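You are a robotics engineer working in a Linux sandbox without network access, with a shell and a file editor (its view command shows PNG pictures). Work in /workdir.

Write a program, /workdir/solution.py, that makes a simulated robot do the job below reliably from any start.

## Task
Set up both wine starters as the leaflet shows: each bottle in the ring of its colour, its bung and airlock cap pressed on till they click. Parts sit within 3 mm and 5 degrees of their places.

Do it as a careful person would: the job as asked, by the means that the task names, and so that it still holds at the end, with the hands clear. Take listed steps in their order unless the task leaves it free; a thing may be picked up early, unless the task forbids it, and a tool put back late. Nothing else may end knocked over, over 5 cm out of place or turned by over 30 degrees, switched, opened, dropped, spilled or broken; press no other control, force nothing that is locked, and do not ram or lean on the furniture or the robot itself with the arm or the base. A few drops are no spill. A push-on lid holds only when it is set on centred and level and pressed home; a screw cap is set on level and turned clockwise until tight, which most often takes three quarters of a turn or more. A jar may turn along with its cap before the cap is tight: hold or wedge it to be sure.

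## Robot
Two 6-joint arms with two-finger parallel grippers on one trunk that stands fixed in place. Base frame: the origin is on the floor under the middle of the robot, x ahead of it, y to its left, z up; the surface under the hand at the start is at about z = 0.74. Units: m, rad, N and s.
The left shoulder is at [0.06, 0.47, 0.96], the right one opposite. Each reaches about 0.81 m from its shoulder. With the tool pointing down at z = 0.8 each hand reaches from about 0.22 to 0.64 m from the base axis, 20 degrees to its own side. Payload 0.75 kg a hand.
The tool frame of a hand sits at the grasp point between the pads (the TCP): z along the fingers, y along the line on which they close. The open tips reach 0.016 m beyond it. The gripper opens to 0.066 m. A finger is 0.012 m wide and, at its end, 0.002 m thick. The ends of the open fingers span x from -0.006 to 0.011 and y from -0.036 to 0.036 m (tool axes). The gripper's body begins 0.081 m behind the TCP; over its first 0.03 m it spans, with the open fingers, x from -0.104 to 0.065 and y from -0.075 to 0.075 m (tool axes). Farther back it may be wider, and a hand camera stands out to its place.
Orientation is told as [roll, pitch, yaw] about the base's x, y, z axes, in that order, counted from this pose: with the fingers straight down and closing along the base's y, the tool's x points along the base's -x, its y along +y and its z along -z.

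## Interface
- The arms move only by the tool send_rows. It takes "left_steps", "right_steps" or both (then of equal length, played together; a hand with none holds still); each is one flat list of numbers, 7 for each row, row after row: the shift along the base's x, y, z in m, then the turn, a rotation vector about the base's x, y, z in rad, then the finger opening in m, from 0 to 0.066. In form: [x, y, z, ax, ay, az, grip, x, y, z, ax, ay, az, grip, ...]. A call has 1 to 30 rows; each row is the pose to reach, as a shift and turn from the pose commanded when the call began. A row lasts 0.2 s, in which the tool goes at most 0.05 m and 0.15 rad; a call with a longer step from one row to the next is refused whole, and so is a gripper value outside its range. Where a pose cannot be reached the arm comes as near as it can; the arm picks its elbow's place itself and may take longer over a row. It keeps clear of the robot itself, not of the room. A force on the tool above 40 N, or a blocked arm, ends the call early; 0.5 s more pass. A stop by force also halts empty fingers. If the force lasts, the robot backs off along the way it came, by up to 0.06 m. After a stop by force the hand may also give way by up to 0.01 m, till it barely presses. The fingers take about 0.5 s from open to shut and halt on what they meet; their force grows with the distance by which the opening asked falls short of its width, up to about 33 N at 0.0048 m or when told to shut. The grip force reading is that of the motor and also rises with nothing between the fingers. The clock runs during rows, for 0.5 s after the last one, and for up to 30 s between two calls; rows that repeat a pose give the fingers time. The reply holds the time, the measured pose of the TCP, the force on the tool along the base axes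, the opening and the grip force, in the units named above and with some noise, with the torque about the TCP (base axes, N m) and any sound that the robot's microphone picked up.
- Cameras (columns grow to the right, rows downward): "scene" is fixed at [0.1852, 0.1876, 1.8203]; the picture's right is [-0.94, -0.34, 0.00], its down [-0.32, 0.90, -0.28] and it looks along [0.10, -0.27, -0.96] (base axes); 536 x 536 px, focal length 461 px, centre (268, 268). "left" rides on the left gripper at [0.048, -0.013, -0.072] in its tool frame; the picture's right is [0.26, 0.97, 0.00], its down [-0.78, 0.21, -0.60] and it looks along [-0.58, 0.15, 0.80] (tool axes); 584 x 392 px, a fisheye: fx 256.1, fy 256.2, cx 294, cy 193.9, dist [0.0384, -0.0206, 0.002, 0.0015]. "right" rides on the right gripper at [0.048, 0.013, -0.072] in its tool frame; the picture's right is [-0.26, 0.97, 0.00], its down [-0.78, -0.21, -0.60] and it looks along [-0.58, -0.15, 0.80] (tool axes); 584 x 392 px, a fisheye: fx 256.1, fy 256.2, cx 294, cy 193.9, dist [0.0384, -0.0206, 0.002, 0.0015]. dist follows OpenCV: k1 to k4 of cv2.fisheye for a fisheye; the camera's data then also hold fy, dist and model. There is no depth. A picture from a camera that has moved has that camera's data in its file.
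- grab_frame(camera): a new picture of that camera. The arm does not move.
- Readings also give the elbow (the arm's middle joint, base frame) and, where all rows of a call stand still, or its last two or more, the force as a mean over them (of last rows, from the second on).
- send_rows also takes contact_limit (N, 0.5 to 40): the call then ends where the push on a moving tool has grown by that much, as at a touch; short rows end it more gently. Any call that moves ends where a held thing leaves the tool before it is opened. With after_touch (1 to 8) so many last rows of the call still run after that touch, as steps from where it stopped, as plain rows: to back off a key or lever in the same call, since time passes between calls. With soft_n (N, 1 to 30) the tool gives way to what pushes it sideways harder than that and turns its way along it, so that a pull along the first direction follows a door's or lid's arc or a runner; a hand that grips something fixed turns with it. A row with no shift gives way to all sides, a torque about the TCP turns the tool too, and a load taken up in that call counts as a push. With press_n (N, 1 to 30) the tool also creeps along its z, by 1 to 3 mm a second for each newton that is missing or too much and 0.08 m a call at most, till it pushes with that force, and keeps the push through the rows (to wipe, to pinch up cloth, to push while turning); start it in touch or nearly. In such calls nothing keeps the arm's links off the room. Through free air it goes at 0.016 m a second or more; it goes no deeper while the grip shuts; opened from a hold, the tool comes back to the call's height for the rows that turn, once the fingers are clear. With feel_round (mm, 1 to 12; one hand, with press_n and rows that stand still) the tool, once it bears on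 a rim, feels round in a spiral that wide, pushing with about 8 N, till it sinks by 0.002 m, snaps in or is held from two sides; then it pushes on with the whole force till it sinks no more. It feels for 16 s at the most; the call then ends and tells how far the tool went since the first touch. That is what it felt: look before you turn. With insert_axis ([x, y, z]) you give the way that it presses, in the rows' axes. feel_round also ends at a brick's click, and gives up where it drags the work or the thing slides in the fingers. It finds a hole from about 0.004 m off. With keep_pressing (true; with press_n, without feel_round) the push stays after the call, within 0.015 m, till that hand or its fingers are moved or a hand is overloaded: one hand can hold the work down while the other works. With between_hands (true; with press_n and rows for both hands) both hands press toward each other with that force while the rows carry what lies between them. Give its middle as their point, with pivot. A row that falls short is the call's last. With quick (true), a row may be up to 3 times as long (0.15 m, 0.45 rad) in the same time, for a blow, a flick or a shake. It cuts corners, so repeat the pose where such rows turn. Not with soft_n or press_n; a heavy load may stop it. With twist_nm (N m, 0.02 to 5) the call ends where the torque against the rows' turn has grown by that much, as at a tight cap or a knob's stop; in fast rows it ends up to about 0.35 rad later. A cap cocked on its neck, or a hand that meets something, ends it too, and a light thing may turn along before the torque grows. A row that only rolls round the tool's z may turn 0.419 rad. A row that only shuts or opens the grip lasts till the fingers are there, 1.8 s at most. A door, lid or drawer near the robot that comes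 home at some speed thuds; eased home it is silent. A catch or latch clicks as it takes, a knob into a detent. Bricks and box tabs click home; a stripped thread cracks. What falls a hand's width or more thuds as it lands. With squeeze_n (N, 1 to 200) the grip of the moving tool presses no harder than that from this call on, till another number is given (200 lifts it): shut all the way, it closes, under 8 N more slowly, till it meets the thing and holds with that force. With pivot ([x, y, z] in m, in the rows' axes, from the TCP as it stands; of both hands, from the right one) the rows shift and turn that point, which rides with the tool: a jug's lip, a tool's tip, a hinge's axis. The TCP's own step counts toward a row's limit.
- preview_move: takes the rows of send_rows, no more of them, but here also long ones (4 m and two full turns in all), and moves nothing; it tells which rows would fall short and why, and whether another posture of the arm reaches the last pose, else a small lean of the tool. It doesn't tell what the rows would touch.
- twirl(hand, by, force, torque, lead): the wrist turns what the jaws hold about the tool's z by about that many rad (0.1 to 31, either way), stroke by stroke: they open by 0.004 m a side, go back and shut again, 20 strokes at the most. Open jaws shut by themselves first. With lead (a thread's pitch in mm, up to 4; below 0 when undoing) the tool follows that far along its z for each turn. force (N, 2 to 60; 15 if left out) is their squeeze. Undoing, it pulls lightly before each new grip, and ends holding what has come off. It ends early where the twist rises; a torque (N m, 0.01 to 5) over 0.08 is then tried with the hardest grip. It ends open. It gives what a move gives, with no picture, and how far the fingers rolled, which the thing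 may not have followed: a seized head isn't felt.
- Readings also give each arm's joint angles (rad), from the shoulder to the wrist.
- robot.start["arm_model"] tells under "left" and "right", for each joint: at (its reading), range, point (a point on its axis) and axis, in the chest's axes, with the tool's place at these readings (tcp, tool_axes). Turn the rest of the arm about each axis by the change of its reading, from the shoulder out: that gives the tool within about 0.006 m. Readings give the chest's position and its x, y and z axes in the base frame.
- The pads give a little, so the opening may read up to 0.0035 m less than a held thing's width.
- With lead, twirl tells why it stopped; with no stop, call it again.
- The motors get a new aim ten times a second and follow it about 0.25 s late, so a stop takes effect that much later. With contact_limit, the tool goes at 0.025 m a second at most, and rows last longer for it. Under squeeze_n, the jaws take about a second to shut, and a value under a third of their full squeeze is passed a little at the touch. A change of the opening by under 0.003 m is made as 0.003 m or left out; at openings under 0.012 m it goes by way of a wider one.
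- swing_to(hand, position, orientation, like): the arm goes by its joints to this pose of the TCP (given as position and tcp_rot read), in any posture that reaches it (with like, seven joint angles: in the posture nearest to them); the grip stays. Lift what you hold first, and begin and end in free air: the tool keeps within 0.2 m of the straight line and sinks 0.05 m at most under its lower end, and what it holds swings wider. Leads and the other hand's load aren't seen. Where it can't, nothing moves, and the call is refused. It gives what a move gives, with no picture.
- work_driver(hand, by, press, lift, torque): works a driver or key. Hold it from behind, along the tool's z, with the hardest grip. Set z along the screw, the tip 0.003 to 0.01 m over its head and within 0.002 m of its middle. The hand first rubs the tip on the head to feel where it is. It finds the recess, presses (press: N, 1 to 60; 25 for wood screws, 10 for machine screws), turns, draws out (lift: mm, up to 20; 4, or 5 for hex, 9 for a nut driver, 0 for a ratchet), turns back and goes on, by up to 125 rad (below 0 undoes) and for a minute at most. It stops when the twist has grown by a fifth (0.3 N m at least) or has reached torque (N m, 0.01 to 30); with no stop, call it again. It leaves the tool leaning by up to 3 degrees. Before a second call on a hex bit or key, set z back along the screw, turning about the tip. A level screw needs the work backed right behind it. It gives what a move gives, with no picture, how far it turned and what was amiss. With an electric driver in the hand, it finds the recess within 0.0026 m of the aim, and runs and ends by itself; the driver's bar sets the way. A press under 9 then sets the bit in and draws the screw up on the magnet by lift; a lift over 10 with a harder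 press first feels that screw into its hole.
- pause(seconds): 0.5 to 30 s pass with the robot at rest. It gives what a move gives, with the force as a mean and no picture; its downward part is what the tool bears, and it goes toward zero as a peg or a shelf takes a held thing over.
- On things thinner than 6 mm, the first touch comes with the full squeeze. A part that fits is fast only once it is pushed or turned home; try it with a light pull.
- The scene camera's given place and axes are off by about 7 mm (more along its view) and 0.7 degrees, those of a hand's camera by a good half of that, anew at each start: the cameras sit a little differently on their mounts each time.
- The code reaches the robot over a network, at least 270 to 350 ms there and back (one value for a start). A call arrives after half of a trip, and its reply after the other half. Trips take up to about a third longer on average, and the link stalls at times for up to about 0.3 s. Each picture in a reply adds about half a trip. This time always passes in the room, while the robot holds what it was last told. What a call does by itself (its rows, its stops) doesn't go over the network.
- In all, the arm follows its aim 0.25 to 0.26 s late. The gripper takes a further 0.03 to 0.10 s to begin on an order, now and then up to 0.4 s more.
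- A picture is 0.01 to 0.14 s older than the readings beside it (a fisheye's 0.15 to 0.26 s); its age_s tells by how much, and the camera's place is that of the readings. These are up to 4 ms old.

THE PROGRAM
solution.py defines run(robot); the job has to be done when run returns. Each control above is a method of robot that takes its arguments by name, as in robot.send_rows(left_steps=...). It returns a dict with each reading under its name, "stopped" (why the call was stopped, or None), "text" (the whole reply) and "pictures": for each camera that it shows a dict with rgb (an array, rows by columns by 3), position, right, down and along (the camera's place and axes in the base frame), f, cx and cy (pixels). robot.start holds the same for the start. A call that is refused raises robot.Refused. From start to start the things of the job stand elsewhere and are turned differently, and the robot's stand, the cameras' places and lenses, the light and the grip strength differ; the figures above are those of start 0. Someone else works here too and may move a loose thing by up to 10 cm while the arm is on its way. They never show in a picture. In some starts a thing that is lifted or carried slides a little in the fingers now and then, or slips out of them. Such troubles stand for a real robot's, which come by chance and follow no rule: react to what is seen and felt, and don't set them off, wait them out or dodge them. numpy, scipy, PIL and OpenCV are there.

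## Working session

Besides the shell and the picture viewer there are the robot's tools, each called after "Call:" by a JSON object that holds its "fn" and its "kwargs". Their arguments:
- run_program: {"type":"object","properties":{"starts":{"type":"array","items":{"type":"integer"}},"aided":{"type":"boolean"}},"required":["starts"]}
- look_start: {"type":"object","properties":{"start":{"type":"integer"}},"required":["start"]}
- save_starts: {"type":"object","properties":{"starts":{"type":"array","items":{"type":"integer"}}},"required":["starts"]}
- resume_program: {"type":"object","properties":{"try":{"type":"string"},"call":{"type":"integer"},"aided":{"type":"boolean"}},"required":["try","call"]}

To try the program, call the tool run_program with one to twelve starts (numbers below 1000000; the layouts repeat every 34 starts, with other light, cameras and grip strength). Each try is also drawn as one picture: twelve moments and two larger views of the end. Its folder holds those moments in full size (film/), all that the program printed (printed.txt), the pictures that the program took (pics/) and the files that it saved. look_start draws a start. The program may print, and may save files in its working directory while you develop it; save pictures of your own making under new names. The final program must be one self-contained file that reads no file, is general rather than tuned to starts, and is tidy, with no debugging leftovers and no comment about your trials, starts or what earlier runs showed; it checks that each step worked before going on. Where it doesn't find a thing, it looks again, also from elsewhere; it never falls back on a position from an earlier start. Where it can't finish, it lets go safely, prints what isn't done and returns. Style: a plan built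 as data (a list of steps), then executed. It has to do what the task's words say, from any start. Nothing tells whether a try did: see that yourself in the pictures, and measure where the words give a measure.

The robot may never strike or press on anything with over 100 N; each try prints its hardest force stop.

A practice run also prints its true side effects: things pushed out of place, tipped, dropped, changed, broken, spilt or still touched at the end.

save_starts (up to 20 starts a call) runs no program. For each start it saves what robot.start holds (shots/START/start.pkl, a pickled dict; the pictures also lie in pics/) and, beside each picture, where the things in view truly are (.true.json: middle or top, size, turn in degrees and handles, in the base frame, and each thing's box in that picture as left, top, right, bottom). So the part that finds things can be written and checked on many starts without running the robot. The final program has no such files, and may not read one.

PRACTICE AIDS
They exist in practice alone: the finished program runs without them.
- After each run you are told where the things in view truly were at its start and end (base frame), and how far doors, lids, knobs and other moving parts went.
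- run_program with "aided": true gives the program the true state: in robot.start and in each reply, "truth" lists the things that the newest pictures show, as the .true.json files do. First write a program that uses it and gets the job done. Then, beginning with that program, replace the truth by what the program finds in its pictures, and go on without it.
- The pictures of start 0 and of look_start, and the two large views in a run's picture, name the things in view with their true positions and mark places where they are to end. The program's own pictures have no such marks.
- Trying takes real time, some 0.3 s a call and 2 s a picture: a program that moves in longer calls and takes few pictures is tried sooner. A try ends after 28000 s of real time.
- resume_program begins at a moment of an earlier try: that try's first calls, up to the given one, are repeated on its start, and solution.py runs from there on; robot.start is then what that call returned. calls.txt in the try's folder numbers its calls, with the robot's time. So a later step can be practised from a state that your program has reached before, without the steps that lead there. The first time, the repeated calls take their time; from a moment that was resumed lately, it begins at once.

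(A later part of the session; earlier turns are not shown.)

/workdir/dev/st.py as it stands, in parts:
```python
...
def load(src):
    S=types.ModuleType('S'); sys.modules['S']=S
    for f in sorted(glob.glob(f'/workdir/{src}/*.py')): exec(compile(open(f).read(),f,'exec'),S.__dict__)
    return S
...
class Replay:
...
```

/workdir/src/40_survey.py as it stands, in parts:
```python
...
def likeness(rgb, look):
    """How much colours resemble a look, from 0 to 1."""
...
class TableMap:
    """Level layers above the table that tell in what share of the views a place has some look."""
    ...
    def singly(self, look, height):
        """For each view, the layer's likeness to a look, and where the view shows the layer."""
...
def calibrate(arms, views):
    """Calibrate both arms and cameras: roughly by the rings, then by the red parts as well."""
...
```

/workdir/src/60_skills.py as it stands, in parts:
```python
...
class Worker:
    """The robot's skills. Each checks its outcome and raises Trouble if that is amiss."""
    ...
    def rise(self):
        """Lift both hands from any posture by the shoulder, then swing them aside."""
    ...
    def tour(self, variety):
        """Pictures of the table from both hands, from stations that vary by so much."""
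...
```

View /workdir/v/m.png

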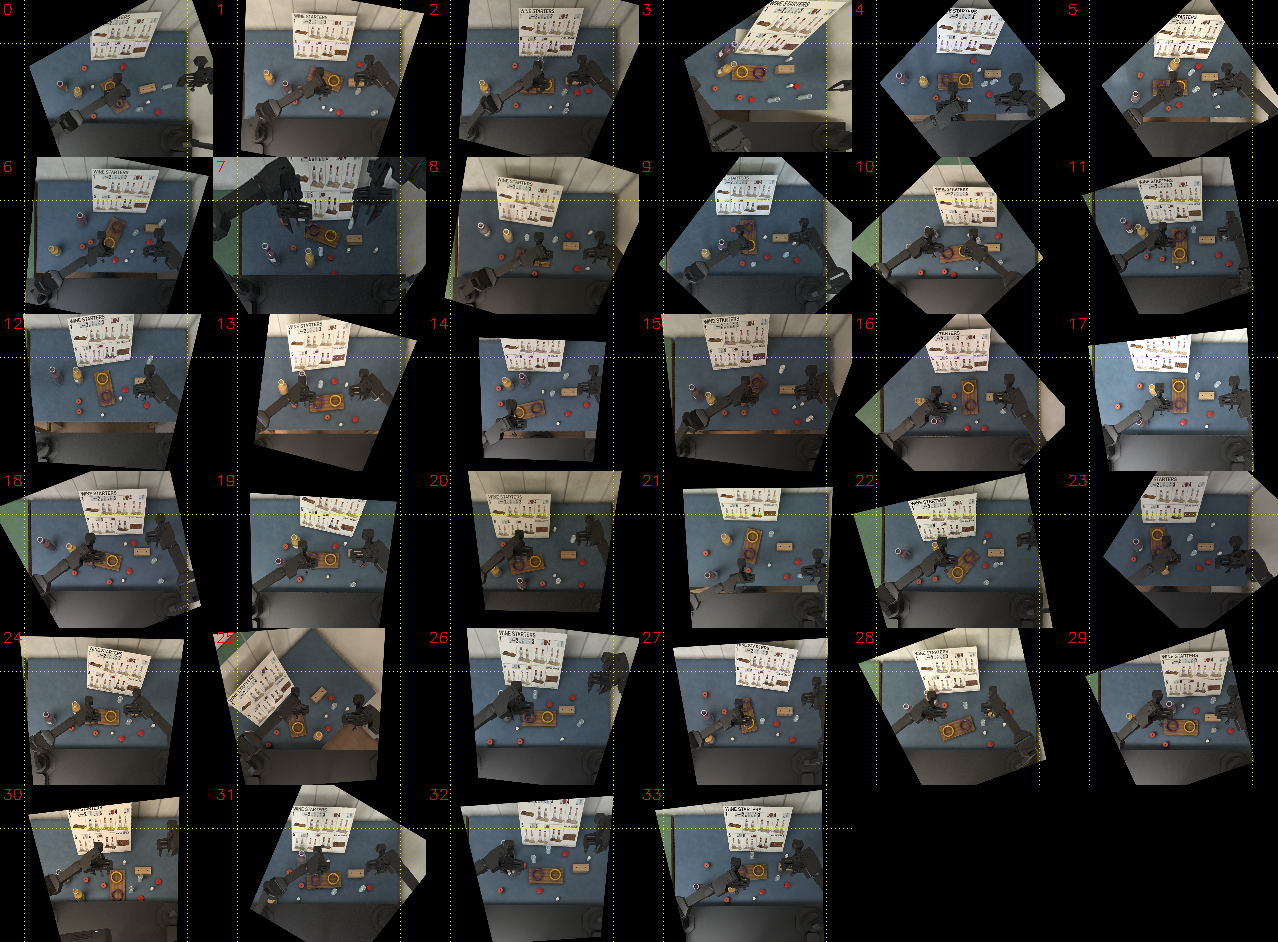

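```bash
cd /workdir; cat src/40_survey.py; cat dev/fv.py; cat dev/sv.py | head -40
```

```text
# ---------------------------------------------------------------- calibration

def balance_colours(arm, views):
    """Set the camera's gains so that the table has its usual colour."""
    spots = grid(np.arange(0.24, 0.62, 0.01), np.arange(-0.45, 0.45, 0.01), [TABLE])
    colours = np.vstack([sample(view.rgb, view.project(spots)[None])[0][view.sees(spots)] for view in views])
    tint = colours[:, 2] / (colours[:, 0] + 0.01)
    arm.balance = TABLE_COLOUR / np.median(colours[tint > np.median(tint)], axis=0)


def calibrate_mount(arm, views):
    """Find how the camera sits on the hand from where it sees the fingers."""
    fingers = Fingers(Pose(np.zeros(3)))
    for view in views:
        view.pose, view.fingers = arm.mount, []
    motions = freedom([4 * MM, 4 * MM, 5.5 * MM], [0.3 * DEG] * 3, arm.mount.p, arm.mount.R)
    move([fingers], search([fingers], motions[:, :3], views))
    fit([([fingers], motions)], views)
    share = support(fingers, views)
    arm.mount = fingers.pose.inverse() @ arm.mount
    for view in views:
        view.place()
    if share < 0.6:
        raise Trouble(f"the {arm.side} camera does not show its fingers")


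def calibrate_arms(arms, views, sightings):
    """Fit the arms' errors and the things' places on the table to sightings, which are triples
    of a view, a thing and the direction to its middle in the camera's axes."""
    things = list(dict.fromkeys(thing for _, thing, _ in sightings))
    view_of, thing_of = np.array([(views.index(view), things.index(thing)) for view, thing, _ in sightings]).T
    directions = np.array([sighting[2] for sighting in sightings])
    middles = np.array([thing.middle for thing in things])

    def unpack(values):
        errors = ERRORS_USUAL + ERRORS_SPREAD * values[:18].reshape(2, 9)
        return dict(zip(arms, errors)), np.pad(values[18:].reshape(-1, 2), [(0, 0), (0, 1)]) * 0.03

    def misses(values, outlier):
        errors, shifts = unpack(values)
        cameras = [view.arm.pose(view.q, errors[view.arm]) @ view.arm.mount for view in views]
        places, axes = np.array([c.p for c in cameras])[view_of], np.array([c.R for c in cameras])[view_of]
        miss = unit((middles + shifts)[thing_of] - places) - np.einsum("nij,nj->ni", axes, directions)
        miss /= (1 + (norm(miss)[:, None] / outlier) ** 2) ** 0.4
        return np.r_[miss.ravel() / (0.25 * DEG), values]

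    values = np.r_[np.ravel([(arm.errors - ERRORS_USUAL) / ERRORS_SPREAD for arm in arms]), np.zeros(2 * len(things))]
    for outlier in (3 * DEG, 0.6 * DEG):
        values = least_squares(misses, values, args=(outlier,), ftol=1e-4).x
    errors, shifts = unpack(values)
    for arm in arms:
        arm.errors = errors[arm]
    for thing, shift in zip(things, shifts):
        thing.pose = thing.pose.shifted(shift)
    for view in views:
        view.place()
    return things


def sighting(view, thing, middle):
    return view, thing, unit(view.pose.inverse() @ middle)


# ---------------------------------------------------------------- finding things

CELL = 3 * MM
MAP_X, MAP_Y = np.arange(0.14, 0.9, CELL), np.arange(-0.62, 0.66, CELL)
# Red less green and green less blue, as shares of the brightness, and the brightness; their spreads.
# The brightness of pale parts is counted against their surroundings, so that shade does not hide them.
LOOKS = {
    "table": ((-0.16, -0.16, 0.36), (0.08, 0.08, 0.17)),
    "purple": ((0.28, -0.42, 0.3), (0.15, 0.22, 0.3)),
    "yellow": ((0.24, 0.75, 0.47), (0.15, 0.25, 0.35)),
    "plum bottle": ((0.15, -0.06, 0.3), (0.11, 0.12, 0.25)),
    "apple bottle": ((0.23, 0.44, 0.45), (0.12, 0.17, 0.3)),
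    "bung": ((0.73, 0.18, 0.35), (0.2, 0.12, 0.3)),
    "cap": ((1.17, 0.06, 0.3), (0.28, 0.14, 0.3)),
    "airlock": ((-0.13, -0.07, 1.8), (0.09, 0.09, 0.5)),
    "bell": ((-0.03, -0.02, 1.8), (0.09, 0.1, 0.5)),
    "paper": ((0, 0.01, 0.78), (0.08, 0.1, 0.35)),
    "block": ((0.16, 0.2, 0.5), (0.07, 0.08, 0.2)),
}
BANDS = {"plum bottle": "purple", "apple bottle": "yellow"}
SHOWS_AT = {"bung": [0.02], "cap": [0.009], "bell": [0.016], "airlock": [0.05, 0.018]}  # heights over the table
# How a part lies on its side: its tilt in degrees and the height of its middle in millimetres.
LYING = {"plum bottle": (92, 31), "apple bottle": (92, 31), "bung": (68, 17), "airlock": (90, 18),
         "bell": (90, 11), "cap": (90, 21.5)}
LEAST_SUPPORT = {"plum bottle": 0.35, "apple bottle": 0.35, "airlock": 0.39, "bell": 0.56}
CERTAIN = 1.4  # a thing that shows so well needs no further search
LEAFLET_WIDTH, LEAFLET_DEPTH, LEAFLET_HEIGHT = 0.42, 0.193, 0.265


def likeness(rgb, look):
    """How much colours resemble a look, from 0 to 1."""
    red, green, blue = np.moveaxis(rgb, -1, 0)
    light = (red + green + blue) / 3
    features = [(red - green) / (light + 0.04), (green - blue) / (light + 0.04), light]
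    if look in ("airlock", "bell"):
        around = cv2.medianBlur(np.uint8(light.clip(0.1, 1) * 255), 35) / 255
        features[2] = np.minimum(light / around, LOOKS[look][0][2])
    distance = sum(((value - usual) / spread) ** 2 for value, usual, spread in zip(features, *LOOKS[look]))
    return 1 / (1 + distance ** 3)


class TableMap:
    """Level layers above the table that tell in what share of the views a place has some look."""

    def __init__(self, views):
        self.views, self.layers = views, {}
        pixels = grid(np.arange(0, 392, 4), np.arange(0, 584, 4))[:, ::-1]
        self.clear = [view.sees(view.pose.p + 0.3 * view.rays(pixels)).reshape(98, 146).astype(np.float32)
                      for view in views]

    def singly(self, look, height):
        """For each view, the layer's likeness to a look, and where the view shows the layer."""
        if height not in self.layers:
            spots = grid(MAP_X, MAP_Y, [TABLE + height]).reshape(len(MAP_X), len(MAP_Y), 3).astype(np.float32)
            pixels = [view.project(spots) for view in self.views]
            self.layers = {height: [(view.colours(at), (sample(clear, at / 4) > 0.9) & view.covers(at))
                                    for view, clear, at in zip(self.views, self.clear, pixels)]}
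        return [(likeness(colours, look) * shown, shown) for colours, shown in self.layers[height]]

    def layer(self, look, height):
        total, count = np.sum(self.singly(look, height), axis=0)
        return total / (count + 0.7)


def averaged(layer, inside, reach):
    """The mean of a layer over a region round each place; inside tells which offsets it holds."""
    offsets = np.arange(-round(reach / CELL), round(reach / CELL) + 1) * CELL
    kernel = inside(*np.meshgrid(offsets, offsets, indexing="ij")).astype(np.float32)
    return cv2.filter2D(layer, -1, kernel / kernel.sum(), borderType=cv2.BORDER_CONSTANT)


def over_disc(layer, outer, inner=0.0):
    return averaged(layer, lambda x, y: (np.hypot(x, y) <= outer) & (np.hypot(x, y) >= inner), outer)


def over_strip(layer, heading, ahead, aside):
    """The mean over offsets that lie in one range ahead and in another to either side."""
    def inside(x, y):
        forward, across = x * np.cos(heading) + y * np.sin(heading), np.abs(y * np.cos(heading) - x * np.sin(heading))
        return (forward >= ahead[0]) & (forward <= ahead[1]) & (across >= aside[0]) & (across <= aside[1])
    return averaged(layer, inside, np.hypot(np.abs(ahead).max(), aside[1]))


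def summits(score, least, count=1):
    """The best places of a map, on the table."""
    rows, columns = np.nonzero((score == ndimage.maximum_filter(score, 9)) & (score > least))
    order = np.argsort(-score[rows, columns])[:count]
    return [np.array([MAP_X[row], MAP_Y[column], TABLE]) for row, column in zip(rows[order], columns[order])]


def ring_score(layer):
    return over_disc(layer, 0.044, 0.036) - over_disc(layer, 0.027) - over_disc(layer, 0.062, 0.053)


def best_turned(score, headings, least):
    """The pose on the table where a score, which is a map for each heading, is highest."""
    heading = max(headings, key=lambda heading: score(heading).max())
    return [Pose(place, about_z(heading)) for place in summits(score(heading), least)]


def find_furniture(table):
    """The leaflet, by the foot of its face, and the drilled block."""
    bare, paper, wood = table.layer("table", 0), table.layer("paper", 0), table.layer("block", 0.026)
    half, slope = LEAFLET_WIDTH / 2, unit([LEAFLET_HEIGHT, 0, LEAFLET_DEPTH / 2])
    tent = np.array([[-slope[0], 0, slope[2], 0], [*slope, LEAFLET_DEPTH * slope[0]],
                     [0, 1, 0, half], [0, -1, 0, half], [0, 0, 1, LEAFLET_HEIGHT]])

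    def leaflet_score(heading):
        face = over_strip(paper, heading, (0.003, 0.02), (0, half))
        before = over_strip(bare, heading, (-0.02, -0.003), (0, half))
        beside = over_strip(paper, heading, (0, 0.02), (half + 0.005, half + 0.04))
        return face * before * (1 - beside) ** 2

    def block_score(heading):
        return over_strip(wood, heading, (-0.028, 0.028), (0, 0.06))

    leaflets = best_turned(leaflet_score, np.arange(-76, 77, 2) * DEG, 0.2)
    blocks = best_turned(block_score, np.arange(0, 180, 6) * DEG, 0.3)
    return [Block(pose, tent) for pose in leaflets] + [Block(pose, box_faces(0.056, 0.12, 0.028)) for pose in blocks]


def candidates(name, table):
    """Where a thing of that name may be, the likeliest first: each a list of poses over one place."""
    if name.endswith("ring"):
        places = summits(ring_score(table.layer(name.split()[0], 0.027)), 0.15, 2)
        return [[Pose(place)] for place in places]
    if name in BANDS:
        score = over_disc(table.layer(name, 0.06), 0.024) * over_disc(table.layer(BANDS[name], 0.138), 0.02)
        wine, band = table.layer(name, 0.04), table.layer(BANDS[name], 0.04)

        def lying_score(heading):
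            return over_strip(wine, heading, (-0.068, 0.012), (0, 0.022)) * over_strip(band, heading, (0.052, 0.068), (0, 0.016))

        return ([[Pose(place)] for place in summits(score, 0.02, 3)]
                + [[lying_pose(name, pose.p, bearing(pose.R[:, 0]))]
                   for pose in best_turned(lying_score, np.arange(0, 360, 10) * DEG, 0.02)])
    radius, places = Thing(name, None).radius, []
    on_bare = 0.3 + over_disc(table.layer("table", 0), 0.04, 0.025)
    for layer in (table.layer(name, height) for height in SHOWS_AT[name]):
        score = over_disc(layer, 0.8 * radius) - over_disc(layer, 2.2 * radius, 1.6 * radius)
        places += summits(score * on_bare, 0.1, 6)
    return [resting_poses(name, place) for place in places]


def lying_pose(name, place, heading):
    tilt, height = LYING[name]
    axes = about_z(heading) @ about_y(tilt * DEG)
    return Pose(place + height * MM * UP - Thing(name, None).height / 2 * axes[:, 2], axes)


def resting_poses(name, place, step=30 * DEG):
    """A part with its middle over a place: upright, on its head, then lying in all directions."""
    upright = Thing(name, Pose(place))
    return [upright.pose, upright.end_for_end(), *(lying_pose(name, place, heading) for heading in np.arange(0, 6.2, step))]


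def on_table(thing, spread):
    """The freedom of a thing that rests on the table."""
    if not thing.lies:
        return freedom([spread, spread, 1 * MM], [0.7 * DEG, 0.7 * DEG, 0], thing.pose.p)
    return freedom([spread, spread, spread / 2], [0, 6 * DEG, 12 * DEG], thing.middle, about_z(bearing(thing.pose.axis)))


def nearest_views(place, views, hiding=(), count=5):
    views = [view for view in views if view.sees(place[None] + 0.02 * UP, hiding)[0]]
    return sorted(views, key=lambda view: norm(view.pose.p - place))[:count]


def showing(thing, views, others):
    """How well a thing shows where it is taken to be; from 1 on it counts as seen."""
    return support(thing, views, others) / LEAST_SUPPORT.get(thing.name, 0.5)


def locate(thing, motions, views, others):
    """Fit a thing to the views and tell how well it shows in them."""
    move([thing], search([thing], motions, views, others))
    fit([([thing], motions)], views, others)
    return showing(thing, views, others)


def identify(name, poses, freedom_of, views, others):
    """How well a thing of that name shows near one of some poses, and the thing as it fits best."""
    best = -1, None
    for pose in poses:
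        thing = Thing(name, pose)
        shown = locate(thing, freedom_of(thing), views, others)
        if shown > best[0] + 0.1:
            best = shown, thing
        if shown > CERTAIN:
            break
    return best


def calibrate(arms, views):
    """Calibrate both arms and cameras: roughly by the rings, then by the red parts as well."""
    for arm in arms:
        own = [view for view in views if view.arm is arm]
        balance_colours(arm, own)
        calibrate_mount(arm, own)
    table, sightings = TableMap(views), []
    for colour in BANDS.values():
        found = [(view, place) for view, (layer, _) in zip(views, table.singly(colour, 0.027))
                 for place in summits(ring_score(layer), 0.42)]
        if len(found) < 3:
            raise Trouble(f"the {colour} ring is not to be seen")
        middle = np.median([place for _, place in found], axis=0)
        ring = Thing(colour + " ring", Pose(middle + (BOARD_TOP - TABLE) * UP))
        sightings += [sighting(view, ring, place + 0.025 * UP) for view, place in found]
    marks = calibrate_arms(arms, views, sightings)
    table, sightings = TableMap(views), []
    marks += [Thing(name, poses[0]) for name in ("bung", "cap") for poses in candidates(name, table)[:2]]
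    for view, mark in itertools.product(views, marks):
        copy = replace(mark)
        if view.sees(mark.middle[None])[0] and locate(copy, freedom([4 * MM, 4 * MM, 0]), [view], ()) > CERTAIN:
            sightings.append(sighting(view, mark, copy.middle))
    if len(sightings) < 16:
        raise Trouble("too little is to be seen to calibrate the arms")
    calibrate_arms(arms, views, sightings)


"""fv.py run fit-numbers... : overlays of recorded fits"""
from lab import *
class A: pass
def rebuild(L,i):
    F=L[0]['fits'][i]; mk=lambda t:S.Thing(t[0],S.Pose(t[1],t[2])); T=list(map(mk,F['things'])); O=list(map(mk,F['others'])); V=[]
    for idx,p,R,fb,bal in F['views']:
        e=L[idx]; pic=e['reply']['pictures'][e['kw']['camera']]
        if pic['rgb'].ndim<3: pic['rgb']=cv2.imdecode(pic['rgb'],1)
        v=S.View.__new__(S.View); v.arm=A(); v.arm.balance=bal; v.focal=np.array([pic['f'],pic['fy']]); v.centre=np.array([pic['cx'],pic['cy']]); v.lens=np.r_[pic['dist'][::-1],1]
        v.raw=pic['rgb']; v.rgb=cv2.GaussianBlur(np.asarray(pic['rgb'],np.float32)/255,(0,0),.7); v.pose=S.Pose(p,R); v.fingers=[S.Block(S.Pose(a,b),c) for a,b,c in fb]; v.truth=e['reply'].get('truth'); v.index=idx; V.append(v)
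    return T,O,V
def rawload(run): return pickle.load(open(glob.glob(f'/workdir/runs/{run}*/log.pkl')[0],'rb'))
def tile(v,T,O,size=400,plain=False,zoom=1.):
    pts=np.vstack([t.pose@t.surface for t in T]); px=v.project(pts); ok=v.covers(px); 
    if ok.sum()>3: px=px[ok]
    c=(px.max(0)+px.min(0))/2; half=int(max((px.max(0)-px.min(0)).max()/2/zoom+12,25)); z=size/(2*half)
    ray=v.rays(c[None])[0]
    im=draw(v,[] if plain else T,O+T,z=z,crop=v.pose.p+.1*ray,half=half); im=cv2.resize(im,(size,size))
    if v.pose.R[2,1]>0: im=np.ascontiguousarray(im[::-1,::-1])
    return im
if __name__=='__main__':
    L=rawload(sys.argv[1]); ims=[]
    for a in sys.argv[2:]:
        plain='p' in a; top='t' in a; i=int(a.strip('pt')); T,O,V=rebuild(L,i)
        for v in V:
            im=tile(v,T,O,plain=plain) if not top else None
            if top:
                im=tile(v,T[:1],O+T[1:],plain=plain,zoom=.6) if plain else None
                if im is None:
                    pts=T[0].pose.p; half=int(np.clip(0.045/S.norm(pts-v.pose.p)*256,25,150)); im=cv2.resize(draw(v,T,O+T,z=200/half,crop=pts,half=half),(400,400))
                    if v.pose.R[2,1]>0: im=np.ascontiguousarray(im[::-1,::-1])
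            cv2.putText(im,f'{a} #{v.index}',(4,16),0,.55,(255,255,0),1); ims.append(im)
    n=4 if len(ims)>6 else min(3,len(ims)); ims+=[0*ims[0]]*(-len(ims)%n)
    cv2.imwrite('/workdir/v/m.png',np.vstack([np.hstack(ims[i:i+n]) for i in range(0,len(ims),n)]))
"""sv.py src runs...: first survey of recorded runs against the truth"""
from st import *
S=load(sys.argv[1]); np.set_printoptions(precision=1,suppress=True,linewidth=200)
TN = {'bung': 'bored bung', 'airlock': 'airlock', 'bell': 'airlock bell', 'cap': 'airlock cap', 'plum bottle': 'plum starter bottle', 'apple bottle': 'apple starter bottle'}
for f in sorted(g for p in sys.argv[2:] for g in glob.glob(f'/workdir/runs/{p}/log.pkl')):
    L=pickle.load(open(f,'rb')); R=Replay(L,10**6); w=S.Worker(R); V=[]; t0=w.tour; w.tour=lambda v:V.extend(t0(v)) or V
    try: w.survey()
    except (End,S.Trouble) as e: print(f,'END',repr(e)); continue
    T=[t for e in L[:R.i+1] for t in e.get('reply',{}).get('truth') or []]; out=[]
    for t in w.world.loose:
        d=min(S.norm(np.array(u['centre'])-t.middle) for u in T if u['name']==TN[t.name])*1e3
        out.append(f"{t.name[:3]}{d:.0f}/{S.showing(t,S.nearest_views(t.middle,V,w.world.furniture),w.world.things):.1f}")
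    print(f.split('/')[-2],len(out),*out,flush=True)
```

```bash
cd /workdir/dev; cat st.py | head -50; cat > wall2.py <<'EOF'
"""wide table maps of first surveys, cached"""
from st import *
S=load('src'); import os
S.MAP_X,S.MAP_Y=S.MAP_X,S.MAP_Y
files={}
for f in sorted(glob.glob('/workdir/runs/0[234]*/log.pkl')):
    n=int(f.split('start')[1].split('/')[0]); r=int(f.split('/')[-2][:3])
    if r>=27 and r!=42 or (r==42 and n==42): files[n]=f
print(sorted(files))
EOF
python3 wall2.py
```

```text
"""state(srcdir, run, index): replay a recorded run up to a call and save the worker's state"""
import sys,pickle,glob,numpy as np,cv2,types
def load(src):
    S=types.ModuleType('S'); sys.modules['S']=S
    for f in sorted(glob.glob(f'/workdir/{src}/*.py')): exec(compile(open(f).read(),f,'exec'),S.__dict__)
    return S
class End(BaseException): pass
class Replay:
    class Refused(Exception): pass
    def __init__(s,L,stop): s.L=L; s.i=0; s.start=L[0]['reply']; s.stop=stop
    def __getattr__(s,name):
        def call(**kw):
            s.i+=1
            if s.i>=min(len(s.L),s.stop): raise End()
            e=s.L[s.i]
            if e['name']!=name: print('diverged',s.i,name,e['name']); raise End()
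            if 'refused' in e: raise s.Refused(e['refused'])
            r=dict(e['reply'])
            if r.get('pictures'): r['pictures']={c:dict(p,rgb=cv2.imdecode(p['rgb'],1)) for c,p in r['pictures'].items()}
            return r
        return call
if __name__=='__main__':
    S=load(sys.argv[1]); run=sys.argv[2]; stop=int(sys.argv[3])
    L=pickle.load(open(glob.glob(f'/workdir/runs/{run}/log.pkl')[0],'rb')); R=Replay(L,stop); S.TRIES=6; W=[]
    i0=S.Worker.__init__
    def init(w,c): i0(w,c); W.append(w)
    S.Worker.__init__=init
    try: S.run(R)
    except End: pass
    w=W[0]
    for a in w.arms: a.robot=None
    pickle.dump((w.arms,w.world),open(f'/workdir/dev/st_{run}_{stop}.pkl','wb')); print('saved',R.i)
[2, 5, 8, 10, 14, 15, 16, 17, 18, 19, 20, 21, 22, 23, 24, 25, 26, 27, 28, 29, 30, 31, 32, 33, 34, 35, 36, 37, 38, 39, 40, 41, 42, 43, 44, 45, 46, 47, 48, 49, 50, 51, 52, 53, 54, 55, 56, 57, 58, 59, 60, 61, 62, 63, 64, 65, 66, 67, 68, 69, 70, 71, 72, 73, 74]
```

```bash
cd /workdir/dev; mkdir -p maps; cat > wall2.py <<'EOF'
"""wide table maps of first surveys, cached"""
from st import *
S=load('src'); import os
files={}
for f in sorted(glob.glob('/workdir/runs/0[234]*/log.pkl')):
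    n=int(f.split('start')[1].split('/')[0]); r=int(f.split('/')[-2][:3])
    if r>=29 and r!=42: files[n]=f
X0,Y0=S.MAP_X,S.MAP_Y
for n,f in sorted(files.items()):
    if n%2!=int(sys.argv[1]) or n<34 or os.path.exists(f'maps/{n}.pkl'): continue
    L=pickle.load(open(f,'rb')); R=Replay(L,10**6); w=S.Worker(R); S.MAP_X,S.MAP_Y=X0,Y0
    try:
        w.rise(); V=w.tour(0); S.calibrate(w.arms,V)
    except (End,S.Trouble) as e: print(f,'END',repr(e)); continue
    S.MAP_X,S.MAP_Y=np.arange(0,1.3,.005),np.arange(-.9,.9,.005)
    T=S.TableMap(V); one=T.singly('table',0)
    col=sum(c*s[...,None] for c,s in T.layers[0]); cnt=sum(s*1. for c,s in T.layers[0])
    pickle.dump(dict(like=sum(l for l,s in one),cnt=cnt,col=(col/(cnt[...,None]+1e-6)).astype('f2')),open(f'maps/{n}.pkl','wb'))
EOF
(python3 wall2.py 0 & python3 wall2.py 1; wait); ls maps | wc -l
cat > wall3.py <<'EOF'
import pickle,glob,cv2,numpy as np
ims=[]
for n in sorted(int(f[5:-4]) for f in glob.glob('maps/*.pkl'))[:36]:
    M=pickle.load(open(f'maps/{n}.pkl','rb')); like=M['like']/(M['cnt']+1e-6)
    im=(M['col'].astype('f')[::-1,::-1,::-1].clip(0,1)*255).astype('u1').copy(); im=cv2.resize(im,None,fx=.6,fy=.6,interpolation=cv2.INTER_AREA)
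    im[::4,int((.9+.65)/.005*.6)]=(0,255,255); cv2.putText(im,str(n),(2,14),0,.5,(0,0,255),1); ims.append(im)
    ys=np.arange(-.9,.9,.005); prof=np.median(like[60:110],axis=0); k=np.argmax(np.convolve(prof,np.ones(8)/8,'same')>.35)
    xs=np.arange(0,1.3,.005); pf=np.median(like[:,70:100],axis=1); j=len(pf)-np.argmax(np.convolve(pf,np.ones(8)/8,'same')[::-1]>.35)
    print(n,n%34,'%.3f %.3f'%(ys[k],xs[min(j,259)]),end=' | ')
n=6; ims+=[0*ims[0]]*(-len(ims)%n)
cv2.imwrite('/workdir/v/m.png',np.vstack([np.hstack(ims[i:i+n]) for i in range(0,len(ims),n)]))
EOF
python3 wall3.py
```

```text
41
34 0 -0.625 0.915 | 35 1 -0.620 0.920 | 36 2 -0.665 0.915 | 37 3 -0.620 1.010 | 38 4 -0.620 0.965 | 39 5 -0.625 0.960 | 40 6 -0.675 0.960 | 41 7 -0.620 0.915 | 42 8 -0.620 0.875 | 43 9 -0.620 0.920 | 44 10 -0.615 0.860 | 45 11 -0.625 0.930 | 46 12 -0.620 1.010 | 47 13 -0.670 0.965 | 48 14 -0.620 0.965 | 49 15 -0.675 0.955 | 50 16 -0.620 0.925 | 51 17 -0.620 0.920 | 52 18 -0.620 0.920 | 53 19 -0.625 0.910 | 54 20 -0.620 0.915 | 55 21 -0.670 0.975 | 56 22 -0.620 0.920 | 57 23 -0.620 0.970 | 58 24 -0.620 0.920 | 59 25 -0.210 1.295 | 60 26 -0.615 0.915 | 61 27 -0.670 0.925 | 62 28 -0.625 0.915 | 63 29 -0.665 0.860 | 64 30 -0.620 0.880 | 65 31 -0.615 0.860 | 66 32 -0.720 0.935 | 67 33 -0.670 0.915 | 68 0 -0.625 0.910 | 69 1 -0.620 0.920 | 
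```

View /workdir/v/m.png

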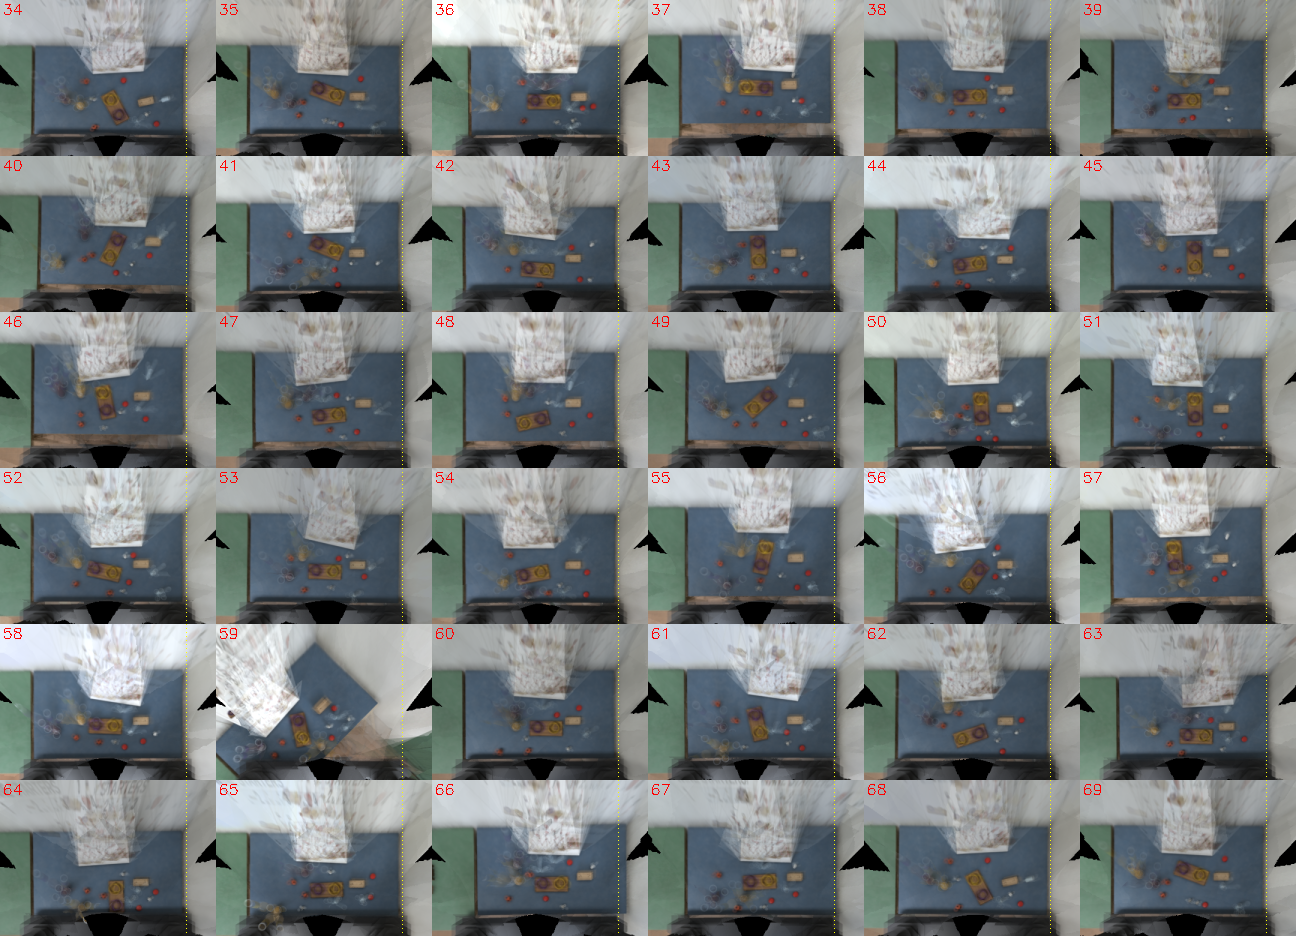

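```bash
cd /workdir; sed -n 80,177p src/10_shapes.py; sed -n 1,75p src/30_sight.py; grep -n "furniture" src/*.py | cut -c1-170
```

```text
                            for a, b in gaps], axis=0)

    def pierced(self, points, eye, behind=False):
        """Whether it stands between points and the eye or, if that is asked too, behind them."""
        start = self.pose.inverse() @ points / MM
        way = self.pose.inverse() @ eye / MM - start + 1e-9
        closest = -(start * way)[:, :2].sum(1) / (way * way)[:, :2].sum(1)
        hit = np.zeros(len(points), bool)
        for drum in self.drums:
            if drum.form != "face" and not (drum.form == "glass" and behind):
                ends = (np.array([[drum.bottom], [drum.top]]) - start[:, 2]) / way[:, 2]
                first, last = np.maximum(ends.min(0), -9 if behind else 0), np.minimum(ends.max(0), 1)
                at = np.array([np.clip(closest, first, last), first, last])
                radii = norm(start[:, :2] + at[..., None] * way[:, :2])
                hit |= (first < last) & (radii[0] < drum.radius) & (radii[1:].max(0) > drum.bore)
        return hit

    def lines(self, view):
        """Its edges in a view as (colour, points, directions along them, directions outward)."""
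        eye = self.pose.inverse() @ view.pose.p / MM
        spacing = max(norm(view.pose.p - self.middle) / MM * 3 / view.focal[0], 1.0)
        for drum in self.drums:
            for points, along, outward in drum_edges(drum, eye, spacing):
                points, keep = self.pose @ (points * MM), slice(None)
                along, outward = along @ self.pose.R.T, outward @ self.pose.R.T
                if drum.form == "solid":
                    keep = ~self.pierced(points + 0.04 * MM * outward, view.pose.p, behind=True)
                yield drum.colour, points[keep], along[keep], outward[keep]


def drum_edges(drum, eye, spacing):
    """The circles and flanks of a drum that may show from the eye, in the drum's own frame."""
    if drum.form == "glass" or (drum.form == "face" and eye[2] < drum.top + 0.15 * norm(eye[:2])):
        return
    ends = [(drum.top, 1)] + [(drum.bottom, -1)] * (drum.form != "face")
    for (height, end), (radius, side) in itertools.product(ends, [(drum.radius, 1), (drum.bore, -1)]):
        if radius:
            angles = np.linspace(0, 2 * np.pi, int(max(2 * np.pi * radius / spacing, 12)), False)
            out = np.column_stack([np.cos(angles), np.sin(angles), 0 * angles])
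            if drum.form == "sleeve":
                out = out[out @ eye > radius + 0.15 * norm(eye[:2])]
            outward = side * out * (drum.form != "sleeve") + end * UP * (drum.form != "face")
            yield radius * out + height * UP, np.cross(UP, out), outward
    heights = np.arange(drum.bottom + spacing / 2, drum.top - spacing / 4, spacing)
    if len(heights) > 1 and norm(eye[:2]) > 1.05 * drum.radius:
        for side in (-1, 1):
            out = about_z(bearing(eye) + side * np.arccos(drum.radius / norm(eye[:2])))[:, 0]
            ones = np.ones((len(heights), 1))
            yield drum.radius * out + heights[:, None] * UP, ones * UP, ones * out


@dataclass(eq=False)
class Block:
    """A convex obstacle, given by the planes of its faces (outward normal, distance)."""
    pose: Pose
    faces: np.ndarray

    def distance(self, points):
        return ((self.pose.inverse() @ points) @ self.faces[:, :3].T - self.faces[:, 3]).max(-1)

    def pierced(self, points, eye):
        start = (self.pose.inverse() @ points) @ self.faces[:, :3].T - self.faces[:, 3]
        rate = (self.pose.inverse() @ eye) @ self.faces[:, :3].T - self.faces[:, 3] - start + 1e-12
        crossing = -start / rate
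        return np.where(rate < 0, crossing, 0).max(1).clip(0) < np.where(rate > 0, crossing, 1).min(1).clip(None, 1)


def box_faces(length, width, height):
    return np.column_stack([np.vstack([np.eye(3), -np.eye(3)]),
                            [length / 2, width / 2, height, length / 2, width / 2, 0]])


def finger_blocks(tool, gap):
    """The two fingers of a hand as wedges, a little larger than they are."""
    return [Block(tool, np.array([[0, 0, 1, 17.5 * MM], [0, 0, -1, 0.11], [0, -side, 0, -gap / 2 + 0.7 * MM],
                                  [0, side, 0.45, gap / 2 + 11 * MM], [1, 0, 0.27, 13.5 * MM],
                                  [-1, 0, 0.38, 9 * MM]]))
            for side in (-1, 1)]


@dataclass(eq=False)
class Fingers:
    """The edges of a hand's fingers that its own camera sees against the background."""
    pose: Pose
    # From, to and outward in the tool frame, with y counted from the pad; millimetres.
    EDGES = (((9.0, 3.5, 13.2), (14.14, 14.17, -12), (2, 1, 1), 12),
             ((5.55, 0.03, 16), (0.4, 0.01, 16), (0, -1, 1), 6),
             ((-2.19, 0.24, 13.54), (-15.96, 4.03, -25), (-2, -1, 0), 14))

    def lines(self, view):
        for (start, end, outward, count), side in itertools.product(self.EDGES, (-1, 1)):
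            mirror = np.array([1, side, 1])
            points = (np.linspace(start, end, count) * MM + [0, view.gap / 2, 0]) * mirror
            along, outward = (np.tile(self.pose.R @ (v * mirror), (count, 1))
                              for v in (unit(np.subtract(end, start)), unit(outward)))
            yield "dark", self.pose @ points, along, outward


# ---------------------------------------------------------------- pictures

TABLE_COLOUR = np.array([0.27, 0.33, 0.39], np.float32)
# The mix of red, green and blue that is higher on a thing than beside it; any change for pale ones.
CHANNELS = {"red": (1.2, -1.3, 0), "purple": (1.2, -2.9, 1.5), "yellow": (0.1, 1.1, -1.2), "pale": (0, 0, 0),
            "white": (0.2, 0.2, 0.6), "dark": (-0.6, -0.3, -0.1), "plum": (1.3, -1.9, -0.1), "apple": (0.6, 0.6, -1.2)}
CLEAR_EDGE = 0.06  # contrast from which an edge counts in full


def camera_pose(picture):
    axes = np.column_stack([picture["right"], picture["down"], picture["along"]])
    return Pose(np.array(picture["position"], float), Rotation.from_matrix(axes).as_matrix())


class View:
    """A picture from a hand camera, with the camera's pose and the fingers that hide part of it."""

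    def __init__(self, picture, arm):
        self.arm, self.q, self.gap = arm, arm.q.copy(), arm.gap
        self.focal = np.array([picture["f"], picture["fy"]])
        self.centre = np.array([picture["cx"], picture["cy"]])
        self.lens = np.r_[picture["dist"][::-1], 1]
        self.rgb = cv2.GaussianBlur(np.asarray(picture["rgb"], np.float32) / 255, (0, 0), 0.7)
        self.hands = [(each, each.q.copy(), each.gap) for each in arm.robot.arms]
        self.place()

    def place(self):
        """Reckon the pose from the arm's present calibration."""
        self.pose = self.arm.pose(self.q) @ self.arm.mount
        self.fingers = [block for arm, q, gap in self.hands for block in finger_blocks(arm.pose(q), gap)]

    def project(self, points):
        local = (points - self.pose.p) @ self.pose.R
        aside = np.hypot(local[..., 0], local[..., 1]) + 1e-12
        angle = np.minimum(np.arctan2(aside, local[..., 2]), 1.3)
        scale = angle * np.polyval(self.lens, angle ** 2) / aside
        return self.centre + self.focal * local[..., :2] * scale[..., None]

    def rays(self, pixels):
        offset = (pixels - self.centre) / self.focal
        angle = bent = norm(offset)
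        for _ in range(6):
            angle = bent / np.polyval(self.lens, angle ** 2)
        return np.column_stack([unit(offset) * np.sin(angle)[:, None], np.cos(angle)]) @ self.pose.R.T

    def covers(self, pixels, border=4):
        rows = pixels[..., 1]
        return (norm(pixels - self.centre) < 278 - border) & (rows > border) & (rows < len(self.rgb) - border)

    def sees(self, points, others=()):
        seen = self.covers(self.project(points))
        for other in (*self.fingers, *others):
            seen[seen] = ~other.pierced(points[seen], self.pose.p)
        return seen

    def colours(self, pixels):
        return sample(self.rgb, pixels) * self.arm.balance


def sample(image, pixels):
    """Values of an image at a two-dimensional array of pixel positions."""
    return cv2.remap(image, pixels.astype(np.float32), None, cv2.INTER_LINEAR, borderMode=cv2.BORDER_REPLICATE)


class Outline:
    """The points of a thing's edges that a view should show, and what the picture has there."""

    def __init__(self, thing, view, others=()):
        lines = list(thing.lines(view))
        self.points, along, outward = (np.vstack([line[i] for line in lines]) for i in (1, 2, 3))
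        self.mix = np.repeat([CHANNELS[line[0]] for line in lines], [len(line[1]) for line in lines], 0)
        sight = unit(self.points - view.pose.p)
        others = [other for other in others if other is not thing and in_line(other, thing, view)]
        seen = view.sees(self.points - 0.5 * MM * sight, others) & (norm(np.cross(along, sight)) > 0.15)
        self.points, self.mix, self.thing, self.view = self.points[seen], self.mix[seen], thing, view
src/40_survey.py:164:def find_furniture(table):
src/45_world.py:109:        self.loose, self.board, self.furniture, self.bare = [], None, [], None
src/45_world.py:116:        everything = (*self.things, PLATFORM, self.board, *self.furniture)
src/45_world.py:125:        fresh.furniture, fresh.bare = find_furniture(table), over_disc(table.layer("table", 0), 0.04)
src/45_world.py:148:            near = nearest_views(place, views, self.furniture)
src/45_world.py:151:                       for other in (*self.things, *self.furniture, *certain))
src/60_skills.py:388:        arm, helper, furniture = hold.arm, self.robot.other(hold.arm), self.world.furniture
src/60_skills.py:393:        looks = looks_across(helper, point, point - (hold.tool @ arm.mount).p, furniture, tried)
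src/60_skills.py:394:        self.travel(helper, outlook(helper, point, looks, [*self.world.obstacles(), busy], hiding + furniture, self.whim))
```

```bash
cd /workdir/dev; cat > wall4.py <<'EOF'
import pickle,glob,cv2,numpy as np
from scipy import ndimage
xs,ys=np.arange(0,1.3,.005)[::2],np.arange(-.9,.9,.005)[::2]
P=np.stack(np.meshgrid(xs,ys,indexing='ij'),-1)
R=lambda a:np.array([[np.cos(a),-np.sin(a)],[np.sin(a),np.cos(a)]])
ims=[]
for n in sorted(int(f[5:-4]) for f in glob.glob('maps/*.pkl')):
    M=pickle.load(open(f'maps/{n}.pkl','rb')); like=(M['like']/(M['cnt']+.7))[::2,::2]
    top=ndimage.binary_opening(like>.4,iterations=3); S=P[top]
    out=[]
    for key in (lambda e:e.prod(),lambda e:e[0]**1.2*e[1]):
        h=min(np.arange(-80,81),key=lambda a:key(np.ptp(S@R(np.radians(a)),axis=0))); L=S@R(np.radians(h))
        out.append(f'{h:3d} {L[:,0].max():.2f} {L[:,1].min():.2f}')
    print(n,*out,sep=' | ',end='\n' if n%2 else '     ')
    im=np.dstack([like*255,like*255,top*255]).astype('u1')[::-1,::-1].copy(); cv2.putText(im,str(n),(2,14),0,.5,(0,0,255),1); ims.append(im)
n=7; ims+=[0*ims[0]]*(-len(ims)%n)
cv2.imwrite('/workdir/v/m.png',np.vstack([np.hstack(ims[i:i+n]) for i in range(0,len(ims),n)]))
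EOF
python3 wall4.py
```

```text
34 |   0 0.91 -0.63 |   0 0.91 -0.63     35 |   0 0.91 -0.62 |   0 0.91 -0.62
36 |   0 0.90 -0.66 |   0 0.90 -0.66     37 |   0 1.00 -0.62 |   0 1.00 -0.62
38 |   0 0.95 -0.62 |   0 0.95 -0.62     39 |   0 0.96 -0.62 |   0 0.96 -0.62
40 |   0 0.96 -0.68 |   0 0.96 -0.68     41 |   0 0.90 -0.61 |   0 0.90 -0.61
42 |   0 0.87 -0.62 |   0 0.87 -0.62     43 |   1 0.91 -0.63 |   1 0.91 -0.63
44 |   0 0.85 -0.62 |   0 0.85 -0.62     45 |   0 0.91 -0.62 |   0 0.91 -0.62
46 |  -1 1.01 -0.61 |  -1 1.01 -0.61     47 |   0 0.96 -0.67 |   0 0.96 -0.67
48 |   0 0.95 -0.62 |   0 0.95 -0.62     49 |  -1 0.96 -0.67 |  -1 0.96 -0.67
50 |   1 0.91 -0.63 |   1 0.91 -0.63     51 |   0 0.90 -0.62 |   0 0.90 -0.62
52 |   0 0.91 -0.62 |   0 0.91 -0.62     53 |   0 0.91 -0.62 |   0 0.91 -0.62
54 |   0 0.91 -0.62 |   0 0.91 -0.62     55 |   0 0.96 -0.67 |   0 0.96 -0.67
56 |   1 0.91 -0.64 |   1 0.91 -0.64     57 |   1 0.95 -0.63 |   1 0.95 -0.63
58 |   1 0.91 -0.64 |   1 0.91 -0.64     59 | -45 0.76 0.13 |  45 0.86 -0.76
60 |   0 0.90 -0.61 |   0 0.90 -0.61     61 |   1 0.92 -0.69 |   1 0.92 -0.69
62 |   1 0.91 -0.64 |   1 0.91 -0.64     63 |   1 0.86 -0.67 |   1 0.86 -0.67
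64 |   0 0.86 -0.61 |   0 0.86 -0.61     65 |   0 0.85 -0.62 |   0 0.85 -0.62
66 |   1 0.92 -0.73 |   1 0.92 -0.73     67 |   0 0.91 -0.66 |   0 0.91 -0.66
68 |   0 0.91 -0.62 |   0 0.91 -0.62     69 |   0 0.91 -0.62 |   0 0.91 -0.62
70 |   0 0.90 -0.66 |   0 0.90 -0.66     71 |   0 1.00 -0.62 |   0 1.00 -0.62
72 |   0 0.95 -0.62 |   0 0.95 -0.62     73 |   0 0.96 -0.62 |   0 0.96 -0.62
74 |  -1 0.95 -0.67 |  -1 0.95 -0.67     
```

View /workdir/v/m.png

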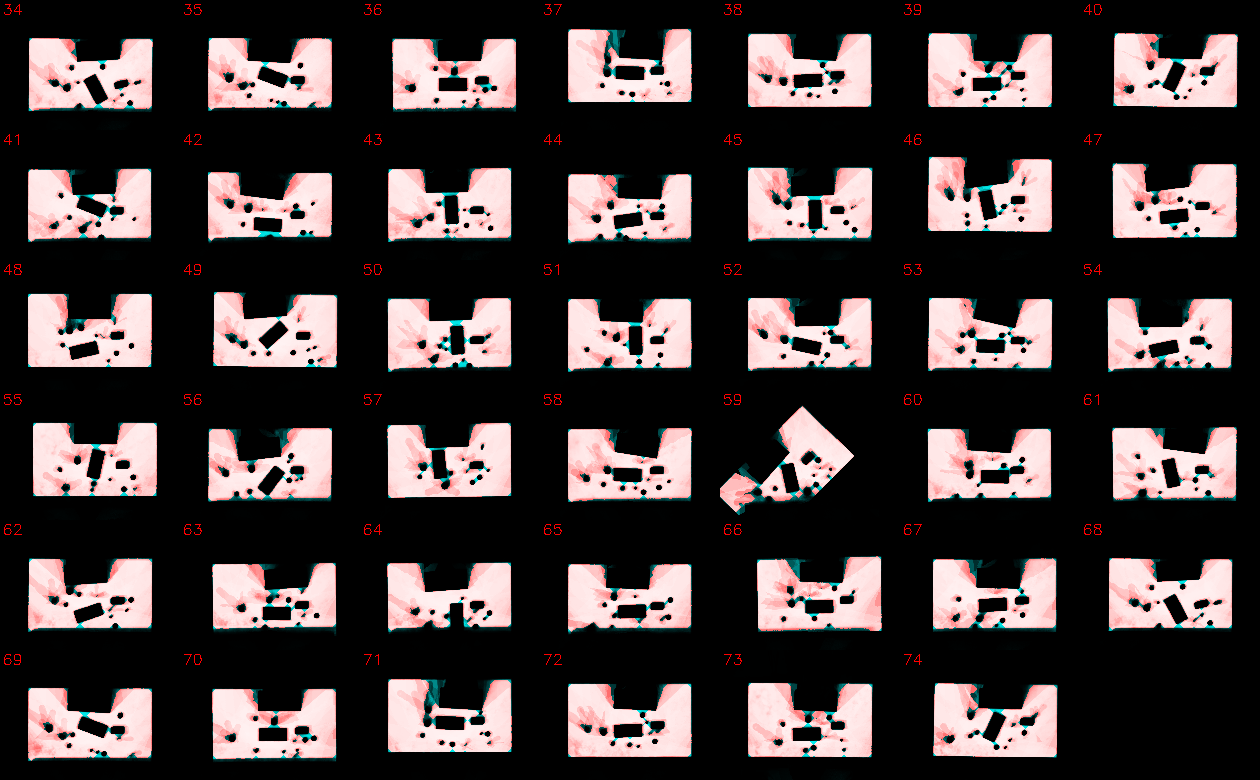

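```bash
cd /workdir/dev; cat > wall5.py <<'EOF'
from st import *
S=load('src'); from scipy import ndimage
xs,ys=np.arange(0,1.3,.005)[::2],np.arange(-.9,.9,.005)[::2]
P=np.stack(np.meshgrid(xs,ys,indexing='ij'),-1)
R=lambda a:np.array([[np.cos(a),-np.sin(a)],[np.sin(a),np.cos(a)]])
for n in sorted(int(f[5:-4]) for f in glob.glob('maps/*.pkl')):
    M=pickle.load(open(f'maps/{n}.pkl','rb')); like=(M['like']/(M['cnt']+.7))[::2,::2]; pale=S.likeness(M['col'].astype('f'),'paper')[::2,::2]
    top=ndimage.binary_opening(like>.4,iterations=3); Q=P[top]
    h=min(np.arange(0,90),key=lambda a:np.ptp(Q@R(np.radians(a)),axis=0).prod()); out=[]
    for k in range(4):
        d=R(np.radians(h+90*k))[:,0]; e=(Q@d).max(); t=R(np.radians(h+90*k))[:,1]; m=(P@d>e+.04)&(P@d<e+.14)&(P@t>(Q@t).min())&(P@t<(Q@t).max())
        out.append(f'{(h+90*k)%360:3d}:{e:.2f} {pale[m].sum()/(m.sum()+1):.2f}')
    print(n,*sorted(out),sep=' | ')
EOF
python3 wall5.py
```

```text
34 |   0:0.91 0.92 |  90:0.60 0.00 | 180:-0.19 0.04 | 270:0.63 0.93
35 |   0:0.91 0.84 |  90:0.61 0.00 | 180:-0.20 0.03 | 270:0.62 0.78
36 |   0:0.90 0.97 |  90:0.57 0.00 | 180:-0.20 0.06 | 270:0.66 0.73
37 |   0:1.00 0.95 |  90:0.61 0.00 | 180:-0.28 0.03 | 270:0.62 0.95
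38 |   0:0.95 0.88 |  90:0.61 0.00 | 180:-0.23 0.03 | 270:0.62 0.90
39 |   0:0.96 0.85 |  90:0.61 0.00 | 180:-0.23 0.02 | 270:0.62 0.86
40 |   0:0.96 0.88 |  90:0.55 0.00 | 180:-0.23 0.02 | 270:0.68 0.92
41 |   0:0.90 0.96 |  90:0.61 0.00 | 180:-0.18 0.04 | 270:0.61 0.87
42 |   0:0.87 0.93 |  90:0.61 0.00 | 180:-0.19 0.05 | 270:0.62 0.85
43 |   1:0.91 0.84 |  91:0.61 0.00 | 181:-0.20 0.03 | 271:0.63 0.90
44 |   0:0.85 0.96 |  90:0.61 0.00 | 180:-0.18 0.05 | 270:0.62 0.91
45 |   0:0.91 0.93 |  90:0.61 0.00 | 180:-0.19 0.03 | 270:0.62 0.87
46 |  89:0.62 0.00 | 179:-0.28 0.02 | 269:0.61 0.94 | 359:1.01 0.95
47 |   0:0.96 0.92 |  90:0.57 0.00 | 180:-0.22 0.03 | 270:0.67 0.90
48 |   0:0.95 0.98 |  90:0.61 0.00 | 180:-0.23 0.03 | 270:0.62 0.94
49 |  89:0.57 0.00 | 179:-0.23 0.03 | 269:0.67 0.91 | 359:0.96 0.92
50 |   1:0.91 0.95 |  91:0.61 0.00 | 181:-0.20 0.06 | 271:0.63 0.91
51 |   0:0.90 0.94 |  90:0.61 0.00 | 180:-0.19 0.05 | 270:0.62 0.91
52 |   0:0.91 0.98 |  90:0.61 0.00 | 180:-0.19 0.08 | 270:0.62 0.93
53 |   0:0.91 0.92 |  90:0.61 0.00 | 180:-0.19 0.04 | 270:0.62 0.89
54 |   0:0.91 0.90 |  90:0.61 0.00 | 180:-0.19 0.04 | 270:0.62 0.86
55 |   0:0.96 0.97 |  90:0.56 0.00 | 180:-0.24 0.03 | 270:0.67 0.95
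56 |   1:0.91 0.91 |  91:0.61 0.00 | 181:-0.20 0.04 | 271:0.64 0.96
57 |   1:0.95 0.97 |  91:0.61 0.00 | 181:-0.22 0.04 | 271:0.63 0.94
58 |   1:0.91 0.88 |  91:0.61 0.00 | 181:-0.19 0.05 | 271:0.64 0.98
59 |  45:0.86 0.95 | 135:0.47 0.00 | 225:-0.13 0.21 | 315:0.76 0.98
60 |   0:0.90 0.86 |  90:0.61 0.00 | 180:-0.19 0.03 | 270:0.61 0.83
61 |   1:0.92 0.90 |  91:0.56 0.00 | 181:-0.21 0.04 | 271:0.69 0.92
62 |   1:0.91 0.94 |  91:0.61 0.00 | 181:-0.20 0.03 | 271:0.64 0.90
63 |   1:0.86 0.92 |  91:0.56 0.00 | 181:-0.22 0.02 | 271:0.67 0.88
64 |   0:0.86 0.90 |  90:0.62 0.00 | 180:-0.19 0.04 | 270:0.61 0.86
65 |   0:0.85 0.93 |  90:0.61 0.00 | 180:-0.18 0.08 | 270:0.62 0.87
66 |   1:0.92 0.93 |  91:0.51 0.00 | 181:-0.18 0.04 | 271:0.73 0.84
67 |   0:0.91 0.89 |  90:0.56 0.00 | 180:-0.21 0.03 | 270:0.66 0.82
68 |   0:0.91 0.92 |  90:0.60 0.00 | 180:-0.20 0.05 | 270:0.62 0.88
69 |   0:0.91 0.91 |  90:0.61 0.00 | 180:-0.19 0.03 | 270:0.62 0.88
70 |   0:0.90 0.96 |  90:0.57 0.00 | 180:-0.21 0.04 | 270:0.66 0.83
71 |   0:1.00 0.89 |  90:0.61 0.00 | 180:-0.28 0.02 | 270:0.62 0.91
72 |   0:0.95 0.92 |  90:0.61 0.00 | 180:-0.23 0.03 | 270:0.62 0.92
73 |   0:0.96 0.63 |  90:0.61 0.00 | 180:-0.23 0.04 | 270:0.62 0.90
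74 |  89:0.57 0.00 | 179:-0.23 0.02 | 269:0.67 0.83 | 359:0.95 0.76
```

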